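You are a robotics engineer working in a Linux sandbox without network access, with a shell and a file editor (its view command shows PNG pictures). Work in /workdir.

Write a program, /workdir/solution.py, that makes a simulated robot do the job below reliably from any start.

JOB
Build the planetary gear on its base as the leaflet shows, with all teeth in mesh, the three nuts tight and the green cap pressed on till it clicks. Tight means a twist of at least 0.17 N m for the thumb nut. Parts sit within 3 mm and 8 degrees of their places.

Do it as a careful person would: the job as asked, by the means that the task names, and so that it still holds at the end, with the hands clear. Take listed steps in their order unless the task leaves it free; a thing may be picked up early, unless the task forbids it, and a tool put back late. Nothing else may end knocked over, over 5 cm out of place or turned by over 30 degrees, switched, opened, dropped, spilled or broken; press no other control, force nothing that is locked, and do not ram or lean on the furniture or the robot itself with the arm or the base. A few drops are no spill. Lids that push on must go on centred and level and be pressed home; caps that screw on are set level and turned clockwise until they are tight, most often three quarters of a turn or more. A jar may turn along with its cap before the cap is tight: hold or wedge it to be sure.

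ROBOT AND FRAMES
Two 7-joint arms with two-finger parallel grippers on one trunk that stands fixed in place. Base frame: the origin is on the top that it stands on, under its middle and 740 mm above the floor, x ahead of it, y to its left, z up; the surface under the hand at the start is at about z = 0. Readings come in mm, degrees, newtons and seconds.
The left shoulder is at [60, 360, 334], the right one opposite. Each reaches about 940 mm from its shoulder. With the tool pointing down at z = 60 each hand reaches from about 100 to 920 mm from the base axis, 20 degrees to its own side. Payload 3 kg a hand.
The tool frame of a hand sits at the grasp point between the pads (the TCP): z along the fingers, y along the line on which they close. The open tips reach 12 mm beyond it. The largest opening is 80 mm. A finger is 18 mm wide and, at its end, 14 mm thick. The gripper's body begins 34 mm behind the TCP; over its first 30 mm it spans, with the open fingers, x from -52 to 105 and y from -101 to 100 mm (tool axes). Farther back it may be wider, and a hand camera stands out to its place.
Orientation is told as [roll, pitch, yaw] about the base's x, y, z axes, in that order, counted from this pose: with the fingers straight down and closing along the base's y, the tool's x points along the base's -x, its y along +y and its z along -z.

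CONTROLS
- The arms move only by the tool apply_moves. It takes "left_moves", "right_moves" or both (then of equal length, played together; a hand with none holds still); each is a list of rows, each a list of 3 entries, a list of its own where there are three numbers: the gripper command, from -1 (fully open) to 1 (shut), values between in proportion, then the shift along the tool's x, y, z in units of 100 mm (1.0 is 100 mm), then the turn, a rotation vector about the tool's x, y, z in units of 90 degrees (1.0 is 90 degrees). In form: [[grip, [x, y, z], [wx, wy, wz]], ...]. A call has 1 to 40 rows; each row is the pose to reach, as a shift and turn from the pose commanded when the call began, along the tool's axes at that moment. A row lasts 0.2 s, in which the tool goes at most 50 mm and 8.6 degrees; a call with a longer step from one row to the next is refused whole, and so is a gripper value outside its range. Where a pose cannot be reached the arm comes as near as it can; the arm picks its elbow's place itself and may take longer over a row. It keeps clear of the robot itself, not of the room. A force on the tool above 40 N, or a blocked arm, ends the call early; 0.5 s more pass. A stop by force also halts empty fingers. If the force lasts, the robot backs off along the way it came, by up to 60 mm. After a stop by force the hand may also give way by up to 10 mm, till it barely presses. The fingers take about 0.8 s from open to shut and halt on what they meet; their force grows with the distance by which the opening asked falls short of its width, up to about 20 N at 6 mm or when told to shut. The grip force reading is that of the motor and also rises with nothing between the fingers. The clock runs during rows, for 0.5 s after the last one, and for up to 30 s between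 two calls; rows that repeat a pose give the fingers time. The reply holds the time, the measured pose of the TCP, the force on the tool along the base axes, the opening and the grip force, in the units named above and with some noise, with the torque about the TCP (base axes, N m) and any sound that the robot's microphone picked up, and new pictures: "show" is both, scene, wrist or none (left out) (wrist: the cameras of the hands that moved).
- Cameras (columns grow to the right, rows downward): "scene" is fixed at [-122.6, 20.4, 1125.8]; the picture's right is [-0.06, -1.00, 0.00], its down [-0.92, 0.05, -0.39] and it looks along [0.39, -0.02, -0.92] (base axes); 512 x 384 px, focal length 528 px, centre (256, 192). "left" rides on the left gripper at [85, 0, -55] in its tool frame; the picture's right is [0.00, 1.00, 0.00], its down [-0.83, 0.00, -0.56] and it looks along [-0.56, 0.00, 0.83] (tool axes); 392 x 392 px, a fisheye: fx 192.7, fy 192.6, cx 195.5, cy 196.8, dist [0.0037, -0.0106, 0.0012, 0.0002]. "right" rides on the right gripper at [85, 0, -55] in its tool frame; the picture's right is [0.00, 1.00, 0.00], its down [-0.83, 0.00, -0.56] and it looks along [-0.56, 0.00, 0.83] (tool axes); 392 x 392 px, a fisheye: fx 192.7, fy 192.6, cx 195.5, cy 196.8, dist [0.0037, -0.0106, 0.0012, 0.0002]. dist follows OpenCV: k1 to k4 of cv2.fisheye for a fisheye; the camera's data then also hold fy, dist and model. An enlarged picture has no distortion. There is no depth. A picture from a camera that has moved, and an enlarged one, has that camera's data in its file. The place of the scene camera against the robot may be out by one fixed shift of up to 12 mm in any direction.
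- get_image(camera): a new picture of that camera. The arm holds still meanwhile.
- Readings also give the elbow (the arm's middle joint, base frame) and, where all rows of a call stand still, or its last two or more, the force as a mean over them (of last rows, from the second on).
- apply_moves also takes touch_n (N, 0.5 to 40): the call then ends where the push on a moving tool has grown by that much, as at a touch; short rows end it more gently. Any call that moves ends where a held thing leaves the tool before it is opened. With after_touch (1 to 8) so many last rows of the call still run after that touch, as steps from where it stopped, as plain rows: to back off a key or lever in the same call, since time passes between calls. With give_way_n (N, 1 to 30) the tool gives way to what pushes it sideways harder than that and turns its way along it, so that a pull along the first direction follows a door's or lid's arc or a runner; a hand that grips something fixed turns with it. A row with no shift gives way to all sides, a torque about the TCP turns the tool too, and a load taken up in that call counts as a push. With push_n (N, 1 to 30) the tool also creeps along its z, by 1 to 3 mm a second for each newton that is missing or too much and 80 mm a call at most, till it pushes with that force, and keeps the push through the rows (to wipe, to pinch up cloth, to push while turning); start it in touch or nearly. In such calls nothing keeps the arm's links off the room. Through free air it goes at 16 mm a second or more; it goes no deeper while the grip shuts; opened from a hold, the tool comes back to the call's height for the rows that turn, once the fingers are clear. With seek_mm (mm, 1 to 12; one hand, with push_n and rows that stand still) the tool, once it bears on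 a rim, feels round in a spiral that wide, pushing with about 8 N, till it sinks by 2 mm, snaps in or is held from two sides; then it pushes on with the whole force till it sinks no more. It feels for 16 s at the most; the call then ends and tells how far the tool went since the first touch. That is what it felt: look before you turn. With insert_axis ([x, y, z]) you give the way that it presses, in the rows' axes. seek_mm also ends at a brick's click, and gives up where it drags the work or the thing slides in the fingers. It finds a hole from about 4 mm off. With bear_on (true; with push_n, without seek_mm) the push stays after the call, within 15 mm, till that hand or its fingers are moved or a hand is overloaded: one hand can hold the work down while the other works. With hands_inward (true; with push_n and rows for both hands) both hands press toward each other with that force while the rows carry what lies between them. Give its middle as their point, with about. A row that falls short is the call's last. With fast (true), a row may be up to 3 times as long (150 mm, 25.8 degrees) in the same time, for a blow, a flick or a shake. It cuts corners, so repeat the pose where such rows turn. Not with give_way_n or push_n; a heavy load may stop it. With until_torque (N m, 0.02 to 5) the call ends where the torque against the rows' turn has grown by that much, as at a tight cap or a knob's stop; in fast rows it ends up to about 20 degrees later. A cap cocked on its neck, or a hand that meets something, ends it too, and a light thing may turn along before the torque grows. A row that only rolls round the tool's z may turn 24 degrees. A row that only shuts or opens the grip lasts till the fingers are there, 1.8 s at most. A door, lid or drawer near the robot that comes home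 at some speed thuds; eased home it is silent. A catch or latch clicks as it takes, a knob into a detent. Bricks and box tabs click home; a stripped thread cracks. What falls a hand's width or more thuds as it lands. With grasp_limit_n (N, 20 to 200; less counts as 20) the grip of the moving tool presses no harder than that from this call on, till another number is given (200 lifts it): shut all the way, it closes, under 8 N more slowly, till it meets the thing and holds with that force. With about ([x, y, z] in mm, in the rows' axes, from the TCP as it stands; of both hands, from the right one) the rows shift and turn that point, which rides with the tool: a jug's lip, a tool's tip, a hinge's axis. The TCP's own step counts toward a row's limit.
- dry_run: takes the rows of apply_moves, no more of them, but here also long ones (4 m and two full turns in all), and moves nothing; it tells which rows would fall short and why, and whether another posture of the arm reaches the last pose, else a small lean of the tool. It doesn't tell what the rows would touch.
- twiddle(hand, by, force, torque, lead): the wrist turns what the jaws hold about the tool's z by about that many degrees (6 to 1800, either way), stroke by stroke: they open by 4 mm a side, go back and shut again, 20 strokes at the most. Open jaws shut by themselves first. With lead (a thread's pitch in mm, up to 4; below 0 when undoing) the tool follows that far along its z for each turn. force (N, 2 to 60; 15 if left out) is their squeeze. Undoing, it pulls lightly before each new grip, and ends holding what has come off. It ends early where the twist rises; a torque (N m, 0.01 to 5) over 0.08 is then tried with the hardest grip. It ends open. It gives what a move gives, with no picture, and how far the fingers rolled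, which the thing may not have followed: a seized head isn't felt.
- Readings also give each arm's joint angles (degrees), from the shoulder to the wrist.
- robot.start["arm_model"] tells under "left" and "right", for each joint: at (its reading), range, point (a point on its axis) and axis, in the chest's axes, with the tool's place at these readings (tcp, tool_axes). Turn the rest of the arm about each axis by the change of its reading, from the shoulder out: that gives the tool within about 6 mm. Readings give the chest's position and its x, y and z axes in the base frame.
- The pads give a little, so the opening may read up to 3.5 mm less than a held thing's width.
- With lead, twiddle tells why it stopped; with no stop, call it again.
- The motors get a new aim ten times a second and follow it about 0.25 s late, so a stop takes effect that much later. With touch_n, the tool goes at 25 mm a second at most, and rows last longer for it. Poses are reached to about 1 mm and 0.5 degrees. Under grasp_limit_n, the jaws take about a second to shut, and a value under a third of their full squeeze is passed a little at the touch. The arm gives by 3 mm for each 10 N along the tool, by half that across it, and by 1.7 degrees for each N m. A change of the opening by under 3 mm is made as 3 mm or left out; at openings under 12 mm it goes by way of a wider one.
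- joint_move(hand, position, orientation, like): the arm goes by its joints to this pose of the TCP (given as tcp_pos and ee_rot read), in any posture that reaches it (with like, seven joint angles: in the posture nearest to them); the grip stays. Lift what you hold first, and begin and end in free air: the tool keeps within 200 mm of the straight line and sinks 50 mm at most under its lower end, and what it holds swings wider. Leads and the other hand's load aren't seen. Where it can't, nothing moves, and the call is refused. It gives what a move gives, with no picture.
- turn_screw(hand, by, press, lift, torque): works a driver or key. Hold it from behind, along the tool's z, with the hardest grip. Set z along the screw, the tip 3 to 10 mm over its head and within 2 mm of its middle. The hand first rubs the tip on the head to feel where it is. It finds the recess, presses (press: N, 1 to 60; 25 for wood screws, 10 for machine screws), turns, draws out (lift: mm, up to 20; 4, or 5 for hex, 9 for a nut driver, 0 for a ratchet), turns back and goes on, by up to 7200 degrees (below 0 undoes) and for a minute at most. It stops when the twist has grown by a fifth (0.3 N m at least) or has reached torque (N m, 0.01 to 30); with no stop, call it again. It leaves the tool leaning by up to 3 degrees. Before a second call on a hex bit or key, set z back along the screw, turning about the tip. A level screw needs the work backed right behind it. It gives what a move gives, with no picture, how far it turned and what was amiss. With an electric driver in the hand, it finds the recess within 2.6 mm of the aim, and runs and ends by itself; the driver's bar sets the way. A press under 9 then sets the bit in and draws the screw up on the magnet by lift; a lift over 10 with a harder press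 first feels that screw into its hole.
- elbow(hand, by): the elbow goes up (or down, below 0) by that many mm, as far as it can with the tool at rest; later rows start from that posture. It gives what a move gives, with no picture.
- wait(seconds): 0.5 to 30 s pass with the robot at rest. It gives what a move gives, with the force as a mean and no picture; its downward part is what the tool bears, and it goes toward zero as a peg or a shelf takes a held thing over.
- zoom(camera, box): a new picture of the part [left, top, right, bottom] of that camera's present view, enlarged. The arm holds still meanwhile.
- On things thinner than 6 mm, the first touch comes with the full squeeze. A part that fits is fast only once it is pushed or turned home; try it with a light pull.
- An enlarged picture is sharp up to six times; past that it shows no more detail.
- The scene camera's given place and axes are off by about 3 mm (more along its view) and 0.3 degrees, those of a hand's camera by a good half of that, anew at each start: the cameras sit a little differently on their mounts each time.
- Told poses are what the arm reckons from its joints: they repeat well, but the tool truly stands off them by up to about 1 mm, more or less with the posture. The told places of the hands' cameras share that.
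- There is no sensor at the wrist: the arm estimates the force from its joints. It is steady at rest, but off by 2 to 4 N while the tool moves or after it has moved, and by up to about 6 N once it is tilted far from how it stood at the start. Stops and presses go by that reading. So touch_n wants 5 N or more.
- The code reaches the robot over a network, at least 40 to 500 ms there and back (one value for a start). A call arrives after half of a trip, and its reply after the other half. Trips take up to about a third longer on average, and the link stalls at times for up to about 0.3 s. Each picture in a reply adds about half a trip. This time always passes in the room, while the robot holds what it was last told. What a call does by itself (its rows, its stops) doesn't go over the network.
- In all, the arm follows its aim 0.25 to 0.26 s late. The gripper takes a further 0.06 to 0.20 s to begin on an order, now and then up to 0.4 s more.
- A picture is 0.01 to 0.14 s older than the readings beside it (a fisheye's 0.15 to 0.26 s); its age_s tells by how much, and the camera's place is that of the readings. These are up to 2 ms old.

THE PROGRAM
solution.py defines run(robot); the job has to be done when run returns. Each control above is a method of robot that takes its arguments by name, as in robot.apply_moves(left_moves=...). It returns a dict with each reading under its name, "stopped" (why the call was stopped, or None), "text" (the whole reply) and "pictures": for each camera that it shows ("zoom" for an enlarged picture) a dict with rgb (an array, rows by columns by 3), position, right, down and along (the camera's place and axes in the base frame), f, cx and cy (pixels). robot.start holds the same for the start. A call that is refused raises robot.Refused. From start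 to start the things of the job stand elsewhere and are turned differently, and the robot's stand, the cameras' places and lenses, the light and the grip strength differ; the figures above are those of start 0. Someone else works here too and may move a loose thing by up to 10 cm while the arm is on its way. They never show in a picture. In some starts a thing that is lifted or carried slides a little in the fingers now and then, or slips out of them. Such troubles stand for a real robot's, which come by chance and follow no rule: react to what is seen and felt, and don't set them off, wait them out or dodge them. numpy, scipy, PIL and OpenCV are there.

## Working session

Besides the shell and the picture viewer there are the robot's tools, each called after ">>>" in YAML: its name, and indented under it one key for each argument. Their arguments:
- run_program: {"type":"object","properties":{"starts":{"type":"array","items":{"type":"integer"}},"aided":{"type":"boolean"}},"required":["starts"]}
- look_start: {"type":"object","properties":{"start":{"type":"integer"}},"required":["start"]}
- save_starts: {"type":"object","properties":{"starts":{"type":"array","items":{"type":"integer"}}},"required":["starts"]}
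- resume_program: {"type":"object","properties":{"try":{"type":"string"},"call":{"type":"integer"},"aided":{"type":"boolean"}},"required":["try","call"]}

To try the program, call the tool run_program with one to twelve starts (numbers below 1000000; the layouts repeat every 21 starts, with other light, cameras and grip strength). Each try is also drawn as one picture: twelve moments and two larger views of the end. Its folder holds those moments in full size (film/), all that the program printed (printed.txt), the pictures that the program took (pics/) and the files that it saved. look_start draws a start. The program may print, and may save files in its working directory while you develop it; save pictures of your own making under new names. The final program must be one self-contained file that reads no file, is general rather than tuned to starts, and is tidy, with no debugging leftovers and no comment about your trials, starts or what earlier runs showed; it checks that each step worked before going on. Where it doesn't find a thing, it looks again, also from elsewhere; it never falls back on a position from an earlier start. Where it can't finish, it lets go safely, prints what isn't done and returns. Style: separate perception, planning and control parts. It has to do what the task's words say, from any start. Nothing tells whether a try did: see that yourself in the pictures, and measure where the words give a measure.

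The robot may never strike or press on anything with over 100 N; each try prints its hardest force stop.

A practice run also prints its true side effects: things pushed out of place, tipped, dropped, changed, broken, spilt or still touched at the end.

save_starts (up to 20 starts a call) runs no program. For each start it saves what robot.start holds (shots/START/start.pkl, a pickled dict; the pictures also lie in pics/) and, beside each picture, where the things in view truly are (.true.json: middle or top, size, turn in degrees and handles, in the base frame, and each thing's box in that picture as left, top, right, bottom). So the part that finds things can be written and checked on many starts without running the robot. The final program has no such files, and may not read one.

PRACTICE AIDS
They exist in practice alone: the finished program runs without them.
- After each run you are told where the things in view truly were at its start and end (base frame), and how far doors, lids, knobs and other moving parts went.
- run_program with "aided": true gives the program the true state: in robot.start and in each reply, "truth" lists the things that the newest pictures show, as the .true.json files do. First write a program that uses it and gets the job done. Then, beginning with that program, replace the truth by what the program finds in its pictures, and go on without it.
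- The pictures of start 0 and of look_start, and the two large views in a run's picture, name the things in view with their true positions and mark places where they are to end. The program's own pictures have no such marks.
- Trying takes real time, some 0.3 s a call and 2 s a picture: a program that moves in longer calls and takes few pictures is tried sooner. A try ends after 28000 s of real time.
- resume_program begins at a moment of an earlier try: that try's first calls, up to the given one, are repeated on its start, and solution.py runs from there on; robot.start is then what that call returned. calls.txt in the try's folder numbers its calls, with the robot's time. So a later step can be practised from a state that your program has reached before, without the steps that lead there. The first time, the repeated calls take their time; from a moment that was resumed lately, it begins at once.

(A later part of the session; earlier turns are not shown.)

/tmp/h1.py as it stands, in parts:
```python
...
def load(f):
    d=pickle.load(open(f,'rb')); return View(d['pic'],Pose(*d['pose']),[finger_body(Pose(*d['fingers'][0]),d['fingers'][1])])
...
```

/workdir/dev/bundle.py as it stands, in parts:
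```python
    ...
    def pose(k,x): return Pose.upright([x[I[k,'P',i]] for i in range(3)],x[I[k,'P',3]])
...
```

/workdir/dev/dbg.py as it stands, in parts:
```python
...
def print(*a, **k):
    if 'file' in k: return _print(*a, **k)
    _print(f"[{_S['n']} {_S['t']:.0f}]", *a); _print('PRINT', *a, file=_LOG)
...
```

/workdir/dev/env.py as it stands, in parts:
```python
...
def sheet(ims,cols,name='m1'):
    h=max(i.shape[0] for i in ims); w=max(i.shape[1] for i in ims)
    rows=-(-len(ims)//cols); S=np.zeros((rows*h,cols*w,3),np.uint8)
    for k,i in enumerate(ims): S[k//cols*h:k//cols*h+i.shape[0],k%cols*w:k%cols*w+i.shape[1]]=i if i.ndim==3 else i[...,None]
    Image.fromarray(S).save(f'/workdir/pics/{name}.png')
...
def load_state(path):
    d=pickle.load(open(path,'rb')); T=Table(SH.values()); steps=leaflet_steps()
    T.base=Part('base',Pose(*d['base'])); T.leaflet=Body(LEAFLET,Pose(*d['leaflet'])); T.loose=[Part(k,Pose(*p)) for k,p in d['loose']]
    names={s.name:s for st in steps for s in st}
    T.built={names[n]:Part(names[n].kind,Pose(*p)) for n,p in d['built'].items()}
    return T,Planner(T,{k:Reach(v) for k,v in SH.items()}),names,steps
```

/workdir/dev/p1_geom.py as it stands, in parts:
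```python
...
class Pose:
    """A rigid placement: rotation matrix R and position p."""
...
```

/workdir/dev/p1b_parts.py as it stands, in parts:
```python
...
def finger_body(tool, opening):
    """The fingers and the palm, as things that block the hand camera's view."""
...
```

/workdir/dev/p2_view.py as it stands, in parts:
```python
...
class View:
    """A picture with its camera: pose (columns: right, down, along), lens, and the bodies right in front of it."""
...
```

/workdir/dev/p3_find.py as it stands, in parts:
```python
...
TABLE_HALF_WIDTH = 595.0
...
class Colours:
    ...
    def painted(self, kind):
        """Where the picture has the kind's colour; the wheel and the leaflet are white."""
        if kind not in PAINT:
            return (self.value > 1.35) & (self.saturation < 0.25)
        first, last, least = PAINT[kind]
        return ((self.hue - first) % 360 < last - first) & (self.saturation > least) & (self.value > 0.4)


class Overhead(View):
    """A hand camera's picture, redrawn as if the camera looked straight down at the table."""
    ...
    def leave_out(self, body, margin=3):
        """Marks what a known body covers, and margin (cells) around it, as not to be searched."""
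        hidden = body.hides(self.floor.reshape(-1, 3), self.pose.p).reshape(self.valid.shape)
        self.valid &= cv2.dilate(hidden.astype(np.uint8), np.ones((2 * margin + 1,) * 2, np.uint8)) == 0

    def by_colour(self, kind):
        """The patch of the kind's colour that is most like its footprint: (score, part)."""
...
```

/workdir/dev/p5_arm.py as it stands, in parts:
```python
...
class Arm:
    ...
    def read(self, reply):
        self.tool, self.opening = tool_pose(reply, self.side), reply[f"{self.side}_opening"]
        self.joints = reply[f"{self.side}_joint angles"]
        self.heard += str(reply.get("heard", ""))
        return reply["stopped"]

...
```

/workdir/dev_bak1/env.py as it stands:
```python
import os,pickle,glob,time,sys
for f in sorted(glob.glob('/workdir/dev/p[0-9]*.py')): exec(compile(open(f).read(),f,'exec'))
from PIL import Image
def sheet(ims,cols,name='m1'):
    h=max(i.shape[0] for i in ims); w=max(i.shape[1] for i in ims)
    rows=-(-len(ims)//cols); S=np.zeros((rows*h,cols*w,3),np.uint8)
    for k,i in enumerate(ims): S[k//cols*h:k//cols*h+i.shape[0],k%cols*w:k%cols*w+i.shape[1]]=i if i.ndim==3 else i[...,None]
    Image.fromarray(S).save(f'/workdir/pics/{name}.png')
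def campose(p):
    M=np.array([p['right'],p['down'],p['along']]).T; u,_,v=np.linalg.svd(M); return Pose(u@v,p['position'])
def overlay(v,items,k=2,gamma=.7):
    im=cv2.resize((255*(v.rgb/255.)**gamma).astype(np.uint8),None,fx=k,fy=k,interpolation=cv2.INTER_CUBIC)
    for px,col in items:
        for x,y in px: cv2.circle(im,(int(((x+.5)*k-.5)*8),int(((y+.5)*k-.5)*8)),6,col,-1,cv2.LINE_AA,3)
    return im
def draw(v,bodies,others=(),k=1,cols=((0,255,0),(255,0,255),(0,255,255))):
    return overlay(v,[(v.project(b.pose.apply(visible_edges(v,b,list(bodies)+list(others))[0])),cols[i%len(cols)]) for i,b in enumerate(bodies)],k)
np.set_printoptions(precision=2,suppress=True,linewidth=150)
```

```bash
cd /workdir/dev; cat > /tmp/t_wh.py <<'EOF'
exec(open('/workdir/dev/env.py').read())
T,P,names,steps=load_state('/workdir/runs/019_start108/S0075.pkl')
ims=[]
for n in (58,59,62,66,69,72,75,648,649):
    d=pickle.load(open(f'/workdir/runs/019_start108/L{n:04d}_survey.pkl','rb'))
    pic={k:v for k,v in d['pic'].items() if v is not None}
    v=View(pic,Pose(*d['pose']),[finger_body(Pose(*d['fingers'][0]),d['fingers'][1])])
    top=Overhead(v,T.columns)
    top.valid&=np.abs(top.floor[...,1]-T.base.pose.p[1])<TABLE_HALF_WIDTH
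    top.leave_out(T.leaflet,4)
    s,p=top.by_colour('wheel'); print(n,round(s,2),p.pose.p)
    if n in(58,69,75,648):
        im=top.rgb.copy(); im[top.painted('wheel')]=(255,0,255); im[~top.valid]//=2; ims+= [top.rgb,im]
sheet([cv2.resize(i,None,fx=1.6,fy=1.6) for i in ims],2)
EOF
python3 /tmp/t_wh.py
```

```text
58 0.25 [461.41 351.21   0.  ]
59 0.32 [421.33 173.6    0.  ]
62 0.38 [215.17 323.59   0.  ]
66 0.33 [420.16 177.14   0.  ]
69 0.34 [461.05 352.28   0.  ]
72 0.36 [ 382.41 -180.22    0.  ]
75 0.5 [174.82  56.94   0.  ]
648 0.72 [415.59 329.31   0.  ]
649 0.36 [351.01 227.25   0.  ]
```

View /workdir/pics/m1.png

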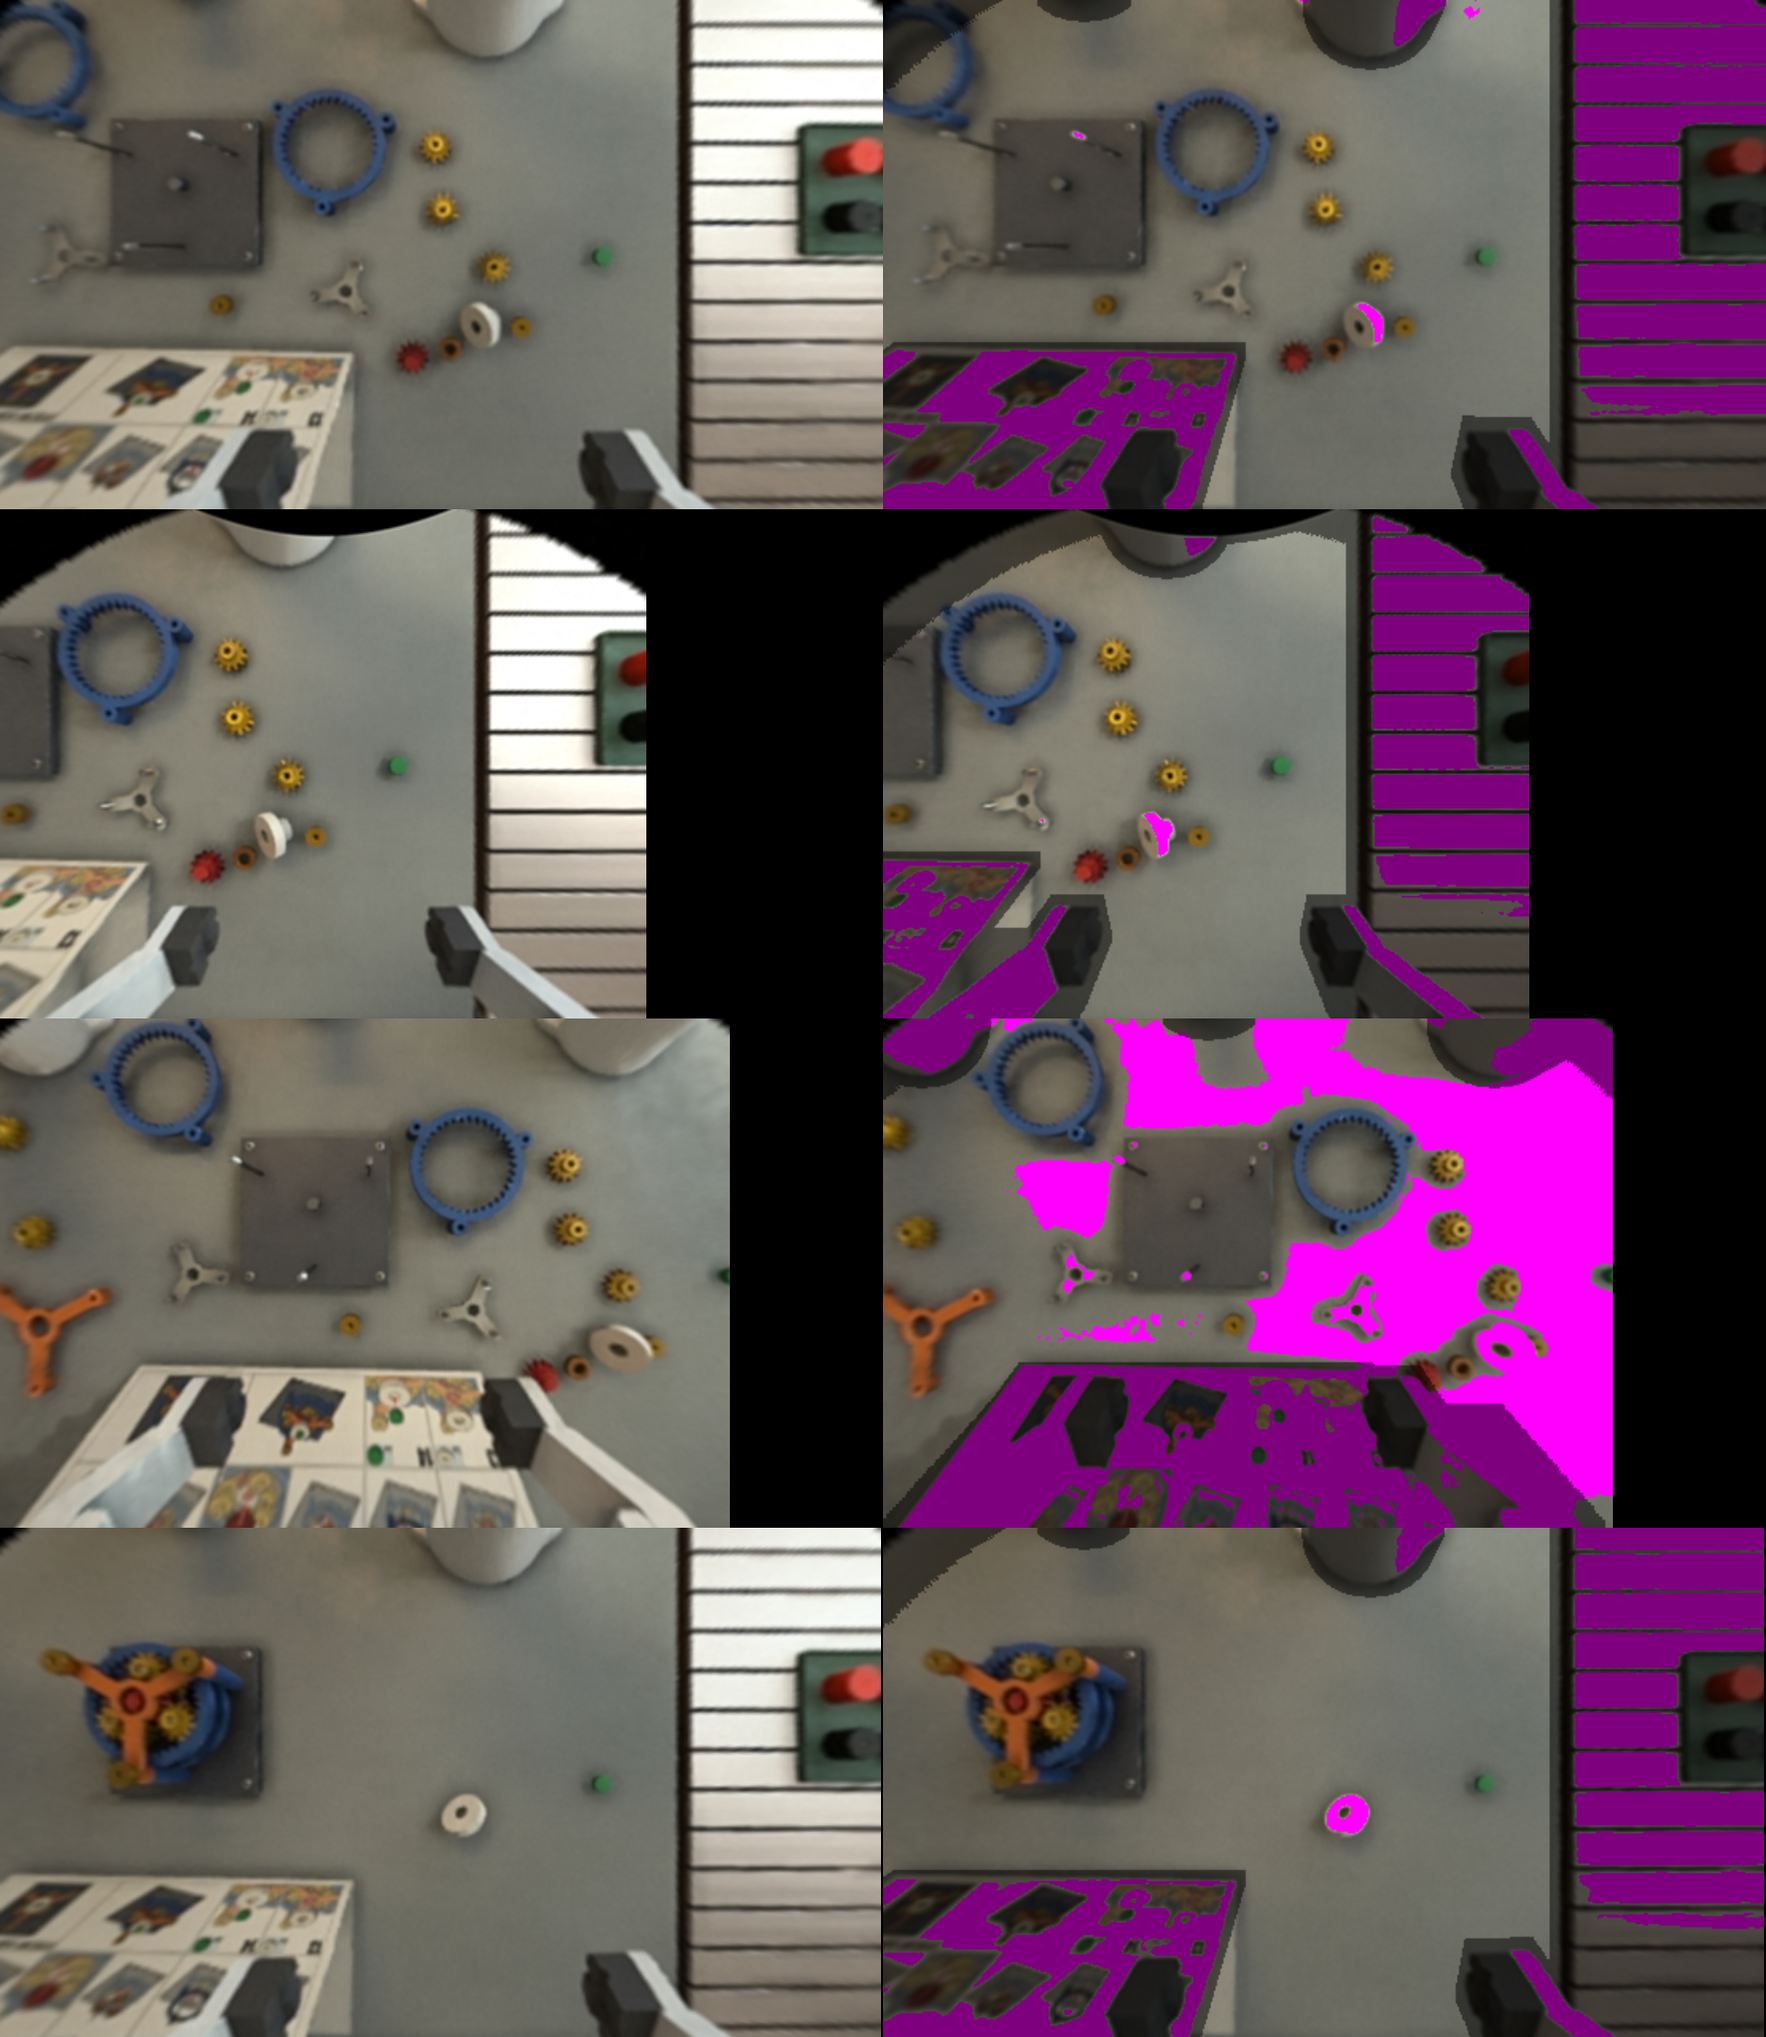

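```bash
cd /workdir; ls; ls dev; wc -l dev/p*.py solution.py
```

```text
dev
dev_bak1
dev_bak2
dev_bak3
dev_bak4
pics
runs
shots
solution.py
start0
truth.py
X0.pkl
b2.py
b3.py
b4.py
build.py
bundle.py
cal.py
cal_shapes.py
calb.py
dbg.py
e1.py
e2.py
e3.py
e4.py
e5.py
ed.py
env.py
f1.py
f2.py
layouts.pkl
lg.sh
lib0.py
mock.py
mont.py
p0_head.py
p1_geom.py
p1b_parts.py
p2_view.py
p3_find.py
p4_plan.py
p5_arm.py
p6_job.py
render.py
t_plan.py
t_state.py
tools.py
v1.py
v2.py
v3.py
v4.py
v5.py
v6.py
v7.py
v8.py
x_drops.py
    16 dev/p0_head.py
   250 dev/p1_geom.py
   118 dev/p1b_parts.py
   213 dev/p2_view.py
   335 dev/p3_find.py
   418 dev/p4_plan.py
   205 dev/p5_arm.py
   498 dev/p6_job.py
  2218 solution.py
  4271 total
```

```bash
cd /workdir/dev; cat p6*.py
```

```text
# =============================================================================
# The job
# =============================================================================

def overlook(x, y, z):
    """A tool pose from which the hand's camera looks down at the table."""
    return Pose(rotation([0, 20, 0]) @ DOWN, [x, y, z])


class Job:
    SIGN = {"left": 1, "right": -1}
    SPARE_TRIES = 10    # for each step of the leaflet
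    FIRMLY_HELD = ("bush", "ring", "carrier", "bridge", "wheel")    # these may feel for their way in
    NUDGES = ((0, 0, 0), (0, 0, 0), (-1.1, 0, 0), (1.1, 0, 0), (0, -1.1, 0), (0, 1.1, 0))
    TURNS = {"planet": (0, 5, -5), "sun": (0, 5, -5), "wheel": (0, 20, -20)}    # tried where edge meets edge
    SHORT = {"planet": 4.5, "sun": 4.5, "nut": 8.5, "cap": 3.3}    # how far above its seat a part counts as in
    NUT_PITCH, NUT_TORQUE = 1.0, 0.17
    NUT_RUN = 6.5 * 360    # a nut is down after six turns

    def __init__(self, robot):
        self.arms = {side: Arm(robot, side) for side in self.SIGN}
        self.table = Table([arm.reach.shoulder for arm in self.arms.values()])
        self.planner = Planner(self.table, {side: arm.reach for side, arm in self.arms.items()})
        self.steps = leaflet_steps()
        self.parked, self.doubts = set(), []
        self.tumbled = set()    # kinds of which a part has fallen or been knocked
        self.stand = None       # the base's pose as last seen from above
        self.held = None        # (arm, part, grip, the part's pose in the tool's frame)

    # --- getting about ---

    def go(self, arm, goal):
        """Takes the hand, with what it holds, to the goal on a safe route."""
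        boxes, load = hand_boxes(max(arm.opening, 40 * (1 - arm.grip))), None
        if self.held and self.held[0] is arm:
            _, load, _, in_tool = self.held
            load.pose = arm.aim @ in_tool
            boxes = np.vstack([boxes, load_box(load, arm.aim)])
        self.parked.discard(arm.side)
        arm.travel(arm.reach.route(arm.aim, goal, boxes, surface_of(self.table.things(but=load)), bool(load)), rest=1)

    def rise(self, arm, height):
        if arm.aim.p[2] < height - 5:
            self.go(arm, arm.aim.raised(height - arm.aim.p[2]))

    def park(self, arm):
        if arm.side not in self.parked:
            self.rise(arm, 200)
            self.go(arm, arm.reach.join([400, 45 * self.SIGN[arm.side], 300, 0, 0, 0, 0]))
            if arm.twist() > 15:
                arm.untwist()
            self.parked.add(arm.side)

    def use(self, side):
        """The arm on that side, with the other one out of its way."""
        for arm in self.arms.values():
            if arm.side != side:
                self.park(arm)
        return self.arms[side]

    def arm_for(self, place):
        """The arm that has the place best within reach."""
        def awkwardness(arm):
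            distance, heading = arm.reach.split(Pose(DOWN, place))[:2]
            return abs(distance - 430) + 10 * max(0.0, -self.SIGN[arm.side] * heading - 55) + 60 * (arm.side in self.parked)

        return self.use(min(self.arms.values(), key=awkwardness).side)

    # --- looking for things ---

    def overheads(self):
        """Yields the pictures of the table so far: first one from each hand, then more from other places."""
        pictures = []
        for arm in sorted(self.arms.values(), key=lambda arm: self.SIGN[arm.side] * arm.aim.p[1]):
            arm.grip = -1.0
            self.rise(arm, 200 if self.table.leaflet else 330)
            self.go(arm, overlook(430, 300 * self.SIGN[arm.side], 330))
        pictures += [Overhead(arm.look(), self.table.columns) for arm in self.arms.values()]
        yield pictures
        middle = self.table.base.pose.p[1] if self.table.base else 0.0
        for (x, aside, z), side in itertools.product(((430, 120, 210), (450, 420, 220), (380, 60, 260)), self.SIGN):
            arm = self.use(side)
            self.go(arm, overlook(x, middle + self.SIGN[side] * aside, z))
            pictures.append(Overhead(arm.look(), self.table.columns))
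            yield pictures

    def survey(self):
        """Finds the base, the leaflet and all loose parts; looks from more places while some are missing."""
        table, earlier = self.table, self.table.loose
        for pictures in self.overheads():
            table.base = table.base or find_base(pictures)
            table.leaflet = table.leaflet or find_leaflet(pictures)
            if table.base and table.leaflet:
                table.loose = [part for part in earlier if part.astray]
                for part in find_parts(pictures, table.base, table.things(but=table.base), table.missing()):
                    same = [old for old in earlier if old.kind == part.kind and norm(old.pose.p - part.pose.p) < 12]
                    part.doubtful = same[0].doubtful if same else part.kind in self.tumbled
                    table.loose.append(part)
                if not any(table.missing().values()):
                    return
        if not (table.base and table.leaflet):
            raise Trouble("the base or the leaflet is not to be seen")
        for part in [Part(kind, table.base.pose) for kind in self.tumbled if table.missing()[kind]]:
            if self.hunt(part, 100.0):
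                table.loose.append(part)
        for part in find_parts(pictures, table.base, table.things(but=table.base), table.missing(), strictness=0.5):
            part.doubtful = True
            table.loose.append(part)

    def two_views(self, part, span):
        """Pictures, from two sides, of all that lies within span of the part."""
        arm, views, taken = self.arm_for(part.middle), [], []
        region = spread(np.array([part.middle, part.middle + min(span, 50) * UPRIGHT]), span + part.shape.radius + 10)
        for _, pose in self.planner.viewpoints(arm.side, arm.camera.mount, part.middle):
            if len(taken) < 2 and all(pose.apart(other)[1] >= 80 for other in taken) and arm.reaches([pose]):
                self.go(arm, pose)
                arm.open_to(80.0)
                taken.append(pose)
                views.append(arm.look(region))
        return views

    def hunt(self, part, span):
        """Finds out where and how a part lies that may have tumbled; returns whether it was found."""
        for reach, least in ((span, 0.35), (6.0, 0.55)):
            views = self.two_views(part, reach)
            if not views or locate_fallen(views, part, self.table.near(part.middle, but=part), reach) < least:
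                return False
        part.doubtful = False
        return True

    def sight(self, arm, plan):
        """Takes a close look at an upright loose part, from as nearly straight above it as there is room for."""
        part, points = plan.part, surface_of(self.table.things() + self.table.columns)
        hover = self.hover(plan)
        for shift in (85, 65, 45, 25) if plan.grip.lean == 0 else ():
            pose = hover.shifted(-shift * hover.R[:, 0]).raised(15)
            if arm.reach.strain(pose) < 8 and clearance(pose, hand_boxes(80), points) > 18 and arm.reaches([pose]):
                hover = pose
                break
        self.go(arm, hover)
        expected = part.pose
        if locate_loose(arm.look(spread(part.surface, 14)), part, self.table.near(part.pose.p, but=part)) < 0.65:
            part.pose, part.doubtful = expected, True
            raise Trouble(f"the {part.kind} does not lie as it did")

    def inspect(self, arm):
        """Looks at the whole gear from above; returns the supports of its parts."""
        table = self.table
        poses = [Pose(about_z(yaw) @ DOWN, table.base.pose.p + polar(45, yaw) + 150 * UPRIGHT) for yaw in range(0, 360, 10)]
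        poses.sort(key=lambda pose: arm.reach.strain(pose) + abs(arm.reach.split(pose) - arm.reach.split(arm.aim))[3] / 60)
        self.go(arm, next((pose for pose in poses[:18:3] if arm.reaches([pose])), poses[0]))
        support = self.follow_gear(arm.look(spread(table.base.pose.p + 35 * UPRIGHT, 88)))
        self.stand = table.base.pose.raised(BASE_FEET - table.base.pose.p[2])
        return support

    def follow_gear(self, view):
        """Brings what is known of the gear up to date with the picture; returns the supports of its parts."""
        table = self.table
        table.level(self.stand)
        around = [part for part in table.near(table.base.pose.p) if part in table.loose]
        support = locate_gear(view, table.base, table.built.values(), around, 2.5 if self.stand else 7.0)
        table.level()
        return support

    def carried(self):
        """The held part, at the place to which the hand has taken it."""
        arm, part, _, in_tool = self.held
        part.pose = arm.tool @ in_tool
        return part

    # --- taking and putting down ---

    @staticmethod
    def hover(plan):
        return plan.grasp.shifted(-(85 if plan.part.shape.radius > 60 else 50) * plan.grasp.R[:, 2])

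    def choose(self, slots, parts, sides, near=None):
        """The easiest plan that the arm can really follow: straight into the gear, or else by way of the table."""
        for find in (self.planner.direct, self.planner.relays, self.planner.rightings):
            plans, refused = find(slots, parts, sides), []
            if near:
                plans.sort(key=lambda plan: plan.cost + near.apart(plan.grasp)[1] / 15)
            for plan in plans:
                if len(refused) == 14:
                    break
                if any(pose.apart(bad)[0] < 20 and pose.apart(bad)[1] < 7 and side == plan.side
                       for side, bad in refused for pose in (plan.grasp, plan.release)):
                    continue
                arm = self.use(plan.side)
                if not arm.reaches([self.hover(plan), plan.grasp, plan.grasp.raised(40)]):
                    refused.append((plan.side, plan.grasp))
                elif not arm.reaches([self.hover(plan), plan.release.raised(60), plan.release]):
                    refused.append((plan.side, plan.release))
                else:
                    return plan
        return None

    def fetch(self, slots):
        """Picks up a part for one of the slots, first of all one that has fallen; returns the plan for it."""
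        kind = slots[0].kind
        parts = [part for part in self.table.loose if part.kind == kind]
        for part in parts:
            if part.doubtful and not self.hunt(part, 25.0):
                self.table.loose.remove(part)
                raise Trouble(f"a {kind} is not where it was")
        for arm in self.arms.values():
            if arm.twist() > 45:
                self.park(arm)
        for _ in range(4):
            plan = parts and self.choose(slots, [part for part in parts if part.astray] or parts, self.arms)
            if not plan:
                raise Trouble(f"no {kind} is within reach")
            arm = self.use(plan.side)
            if plan.part.upright:
                arm.grip = 1 - self.planner.opening_for(plan) / 40
                self.sight(arm, plan)
                plan = self.choose(slots, [plan.part], [arm.side], near=arm.aim)
            if plan:
                self.grasp(arm, plan)
                return plan
        raise Trouble(f"there is no room to grip a {kind}")

    def upset(self, part):
        """Notes that the part may have tumbled."""
        part.doubtful = True
        self.tumbled.add(part.kind)

    def grasp(self, arm, plan):
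        part, grip = plan.part, plan.grip
        arm.grip = 1 - self.planner.opening_for(plan) / 40
        above = plan.grasp.shifted(-(part.shape.height + (8 if part.upright else 22)) * plan.grasp.R[:, 2])
        self.go(arm, above.shifted(-10 * above.R[:, 2]))
        arm.glide(above)
        if arm.feel(plan.grasp, 5.0) and arm.tool.apart(plan.grasp)[0] > 1.5:
            self.upset(part)
            raise Trouble(f"the fingers met something above the {part.kind}")
        arm.shut()
        if not arm.holds(grip.width):
            part.doubtful = True
            if not arm.empty():
                self.upset(part)
            raise Trouble(f"the fingers missed the {part.kind}")
        in_tool = arm.tool.inverse() @ part.pose
        self.held = (arm, part, grip, in_tool.shifted([0, grip.pose.inverse().p[1] - in_tool.p[1], 0]))

    def check_hold(self):
        arm, part, grip, _ = self.held
        if not arm.holds(grip.width):
            raise Trouble(f"the {part.kind} slipped in the fingers")

    def let_go(self, rise):
        arm, _, grip, _ = self.held
        arm.open_to(min(80.0, max(grip.width, arm.opening) + NARROW_ROOM))
        self.held = None
        arm.travel([[arm.aim.shifted(-rise * arm.aim.R[:, 2])]], 16.0)

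    def set_down(self, goal):
        """Puts the held part down on the table."""
        arm, part, grip, in_tool = self.held
        release = goal @ in_tool.inverse()
        self.go(arm, release.raised(30))
        arm.feel(release.raised(-1.0), 4.0, 6.0)
        if arm.empty():
            raise Trouble(f"the {part.kind} slipped out of the fingers")
        part.pose = Pose.upright(goal.p * [1, 1, 0], goal.yaw)
        if goal.tilt > 5 or arm.tool.p[2] > release.p[2] + 4 or not arm.holds(grip.width):
            part.pose = goal
            self.upset(part)
        self.let_go(45.0)

    def put_away(self):
        """Sets what the fingers still hold down on a free spot, and takes the hands up.
        Returns the part that has fallen out of them, if one has."""
        fallen = None
        if self.held:
            arm, part, grip, in_tool = self.held
            part.pose = arm.lately @ in_tool
            arm.shut()
            if arm.empty():
                fallen, self.held = part, None
                part.pose = Pose.upright(part.middle * [1, 1, 0])
                self.upset(part)
            else:
                layings = self.planner.layings(arm.side, part, in_tool, grip.opening(NARROW_ROOM),
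                                               self.planner.free_spots(part))
                goal = next((pose for _, pose in layings[:40:3] if arm.reaches([pose @ in_tool.inverse()])), None)
                if not goal:
                    raise Trouble(f"there is no room to put the {part.kind} down")
                self.set_down(goal)
        for arm in self.arms.values():
            if arm.grip == 1.0 and not arm.empty():
                arm.open_to(min(80.0, arm.opening + NARROW_ROOM))
            self.rise(arm, 200)
        return fallen

    # --- building in ---

    @staticmethod
    def turned_like(plan, goal):
        """The goal, turned to the like position that the plan has chosen."""
        turn = plan.goal.yaw - goal.yaw
        return goal.turned(turn - wrap(turn, PERIOD.get(plan.slot.kind, 1e-9)))

    def line_up(self, plan):
        """Looks at the held part over its slot; returns the part's goal, and its pose in the tool."""
        arm, part, grip, in_tool = self.held
        self.table.level(self.stand)
        goal = self.turned_like(plan, self.table.goal(plan.slot))
        over = (goal @ in_tool.inverse()).raised(plan.slot.entry + (12 if part.shape.radius > 60 else 16))
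        if norm((over.p - arm.aim.p)[:2]) > 6:
            self.go(arm, over.raised(5))
        arm.glide(over)
        self.check_hold()
        view = arm.look(np.vstack([spread(self.carried().surface, 7), spread(goal.p, 32)]))
        support, slid = locate_held(view, part, arm.tool)
        if support < 0.4:
            raise Trouble(f"the {part.kind} sits askew in the fingers")
        self.follow_gear(view)
        goal, seen = self.turned_like(plan, self.table.goal(plan.slot)), arm.tool.inverse() @ part.pose
        if slid:
            self.held = (arm, part, grip, seen)
            seat, points = goal.raised(2.0) @ seen.inverse(), self.planner.obstacles(goal.p, but=part)
            if part.pose.tilt > 10 or clearance(seat, hand_boxes(grip.opening(NARROW_ROOM)), points, 4.0) < 1.0:
                raise Trouble(f"the {part.kind} has slid too far in the fingers")
        return goal, seen

    def lower(self, arm, seat, entry, seek=False):
        """Lowers the tool toward the pose in which the held part is seated; returns how far short of it it stopped."""
        arm.glide(seat.raised(entry + 2), 2.0)
        depth = min(entry, 5.0)
        if arm.feel(seat.raised(entry - depth), 1.0, 5.0):
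            if seek and arm.tool.p[2] > seat.p[2] + max(entry - 3.5, 2.6):
                arm.seek(2.5, 4.0)
        elif entry > depth:
            arm.feel(seat.raised(0.5), 4.0)
        self.check_hold()
        return arm.tool.p[2] - seat.p[2]

    def insert(self, plan):
        """Seats the held part in its slot (a nut: on the thread; the cap: in the bore). Returns its pose in the tool.
        A planet goes onto its pin first, and then draws the carrier along to where it meshes with the ring."""
        arm, slot, on_pin = self.arms[plan.side], plan.slot, TOOTH_HEIGHT + 2
        for attempt, nudge in enumerate(self.NUDGES):
            goal, seen = self.line_up(plan)
            goal, entry = goal.shifted(arm.aim.R @ nudge), slot.entry
            arm.glide(goal.raised(entry + 6) @ seen.inverse())
            if slot.ring:
                if self.lower(arm, goal.raised(on_pin) @ seen.inverse(), entry - on_pin) > 1.3:
                    continue
                goal, entry = self.turned_like(plan, self.table.meshed(slot, 0.8 if attempt else 0.3)), TOOTH_HEIGHT
            for turn in self.TURNS.get(slot.kind, (0,)):
                short = self.lower(arm, goal.turned(turn) @ seen.inverse(), entry, attempt and slot.kind in self.FIRMLY_HELD)
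                if short < self.SHORT.get(slot.kind, 2.6):
                    return seen
                arm.glide(arm.aim.raised(2.5))
        raise Trouble(f"the {slot.name} does not go into its place")

    def square_up(self, arm, slot, seen):
        """Takes up the gears' play: moves a seated sun or carrier to the axis, and turns a carrier as in the leaflet."""
        seated = arm.tool @ seen
        turn = wrap((self.table.base.pose @ slot.pose).yaw - seated.yaw, PERIOD["carrier"]) * (slot.kind == "carrier")
        shift = (self.table.axis() - seated.p) * [1, 1, 0] * bool(slot.on)
        if abs(turn) > 1.5 or norm(shift) > 0.6:
            arm.glide(arm.tool.turned(turn, seated.p).shifted(shift), 3.0)

    def screw(self, arm, angle, floor):
        """Turns the nut between the fingers clockwise, with a new grip whenever the wrist runs out of room.
        The tool follows the nut down as far as floor, and slows down near the end."""
        for _ in range(14):
            stroke, arm.grip = max(0.0, min(angle, arm.roll_room()[1])), 1.0
            brisk = np.clip(angle - 250, 0, stroke)
            if not any(arm.roll(share, pace) for share, pace in ((brisk, 22.0), (stroke - brisk, 8.0)) if share > 1):
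                angle -= stroke
            self.check_hold()
            arm.grip = 1 - self.held[2].opening(NARROW_ROOM) / 40
            sink = min(self.NUT_PITCH * stroke / 360, arm.aim.p[2] - floor)
            arm.roll(max(arm.roll_room()[0], -angle - 80), sink=sink)
            if angle < 1:
                return

    def tighten(self, arm, slot, seen):
        """Screws the held nut down till the fingers slide on it; checks its height, and the twist that it resists."""
        table, angle = self.table, self.NUT_RUN
        floor = (table.goal(slot) @ seen.inverse()).p[2] + 0.5
        bridge = next(part for part in table.built.values() if part.kind == "bridge")
        for _ in range(3):
            self.screw(arm, angle, floor)
            arm.grip = 1.0
            resists = arm.roll(70.0, 5.0, until_torque=self.NUT_TORQUE)
            self.check_hold()
            nut, view = self.carried(), arm.look(spread(table.goal(slot).p, 30))
            self.follow_gear(view)
            gap = height_of_nut(view, nut, bridge)
            if resists and gap < 2.0:
                return
            angle = 360 * max(gap, 1.0) / self.NUT_PITCH
        self.doubts.append(f"{slot.name} is not screwed down" if gap >= 2.0 else f"{slot.name} may not be tight")

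    def press_home(self, arm, cap):
        """Presses on the cap with the shut fingers until it clicks."""
        self.doubts.append("the cap was not heard to click")
        arm.grip, yaw = 1.0, Pose(arm.aim.R @ DOWN, arm.aim.p).yaw
        above = Pose(about_z(yaw) @ DOWN, cap.pose.p).raised(cap.shape.height + TIP + 10)
        arm.glide(above.raised(12))
        for _ in range(3):
            arm.glide(above)
            arm.feel(above.raised(-12), 2.0, 6.0)
            arm.press(29.0)
            if "snap" in arm.heard or "click" in arm.heard:
                self.doubts.pop()
                return

    def verify(self, arm, slot):
        """Looks at the part that was just built in; if it lies amiss, it counts as loose again."""
        table, part = self.table, self.table.built[slot]
        if self.inspect(arm)[part] < 0.5:
            seated = part.pose
            if self.hunt(part, 25.0) and (norm(part.pose.p - seated.p) > 3.5 or part.pose.tilt > 7):
                table.loose.append(table.built.pop(slot))
                raise Trouble(f"the {slot.name} is not in its place")
            part.pose = seated

    def fill(self, slots):
        """Fills one of the slots, or brings a part for them within reach."""
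        plan = self.fetch(slots)
        if not plan.slot:
            self.set_down(plan.goal)
            return
        arm, part, slot = self.arms[plan.side], plan.part, plan.slot
        arm.heard = ""
        seen = self.insert(plan)
        if slot.kind in ("carrier", "sun"):
            self.square_up(arm, slot, seen)
        if slot.kind == "nut":
            self.tighten(arm, slot, seen)
        seated = arm.tool @ seen
        part.pose = Pose.upright([*seated.p[:2], self.table.goal(slot).p[2]], seated.yaw)
        self.table.loose.remove(part)
        self.table.built[slot] = part
        self.let_go(28.0)
        if slot.kind == "cap":
            self.press_home(arm, part)
        elif slot.kind != "nut":
            self.verify(arm, slot)

    # --- the whole ---

    def recover(self):
        """Frees the hands, and finds what has fallen out of them, or else looks at everything anew."""
        fallen = self.put_away()
        if fallen and self.hunt(fallen, 70.0):
            return
        if fallen:
            self.table.loose.remove(fallen)
        self.survey()

    def work_through(self, step):
        """Fills the slots of one step of the leaflet, starting afresh after each trouble."""
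        trouble = None
        for _ in range(2 * len(step) + self.SPARE_TRIES):
            try:
                if trouble:
                    self.recover()
                trouble = None
                if not self.stand:
                    self.inspect(self.arm_for(self.table.base.pose.p))
                self.fill([slot for slot in step if slot not in self.table.built])
            except Trouble as new:
                trouble = new
                print(f"Trouble: {trouble}.")
            if all(slot in self.table.built for slot in step):
                return
        raise trouble or Trouble(f"no {step[0].kind} could be brought to the gear")

    def build(self):
        self.survey()
        for step in self.steps:
            self.work_through(step)

    def withdraw(self):
        for action in [self.put_away] + [partial(self.park, arm) for arm in self.arms.values()]:
            try:
                action()
            except Trouble as trouble:
                print(f"Trouble while withdrawing: {trouble}.")


def run(robot):
    job = Job(robot)
    try:
        job.build()
    except Trouble as trouble:
        missing = [slot.name for step in job.steps for slot in step if slot not in job.table.built]
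        job.doubts.append(f"stopped because {trouble}; not built in: {', '.join(missing)}")
    job.withdraw()
    print("Not done: " + "; ".join(job.doubts) + "." if job.doubts else "The gear is built.")
```

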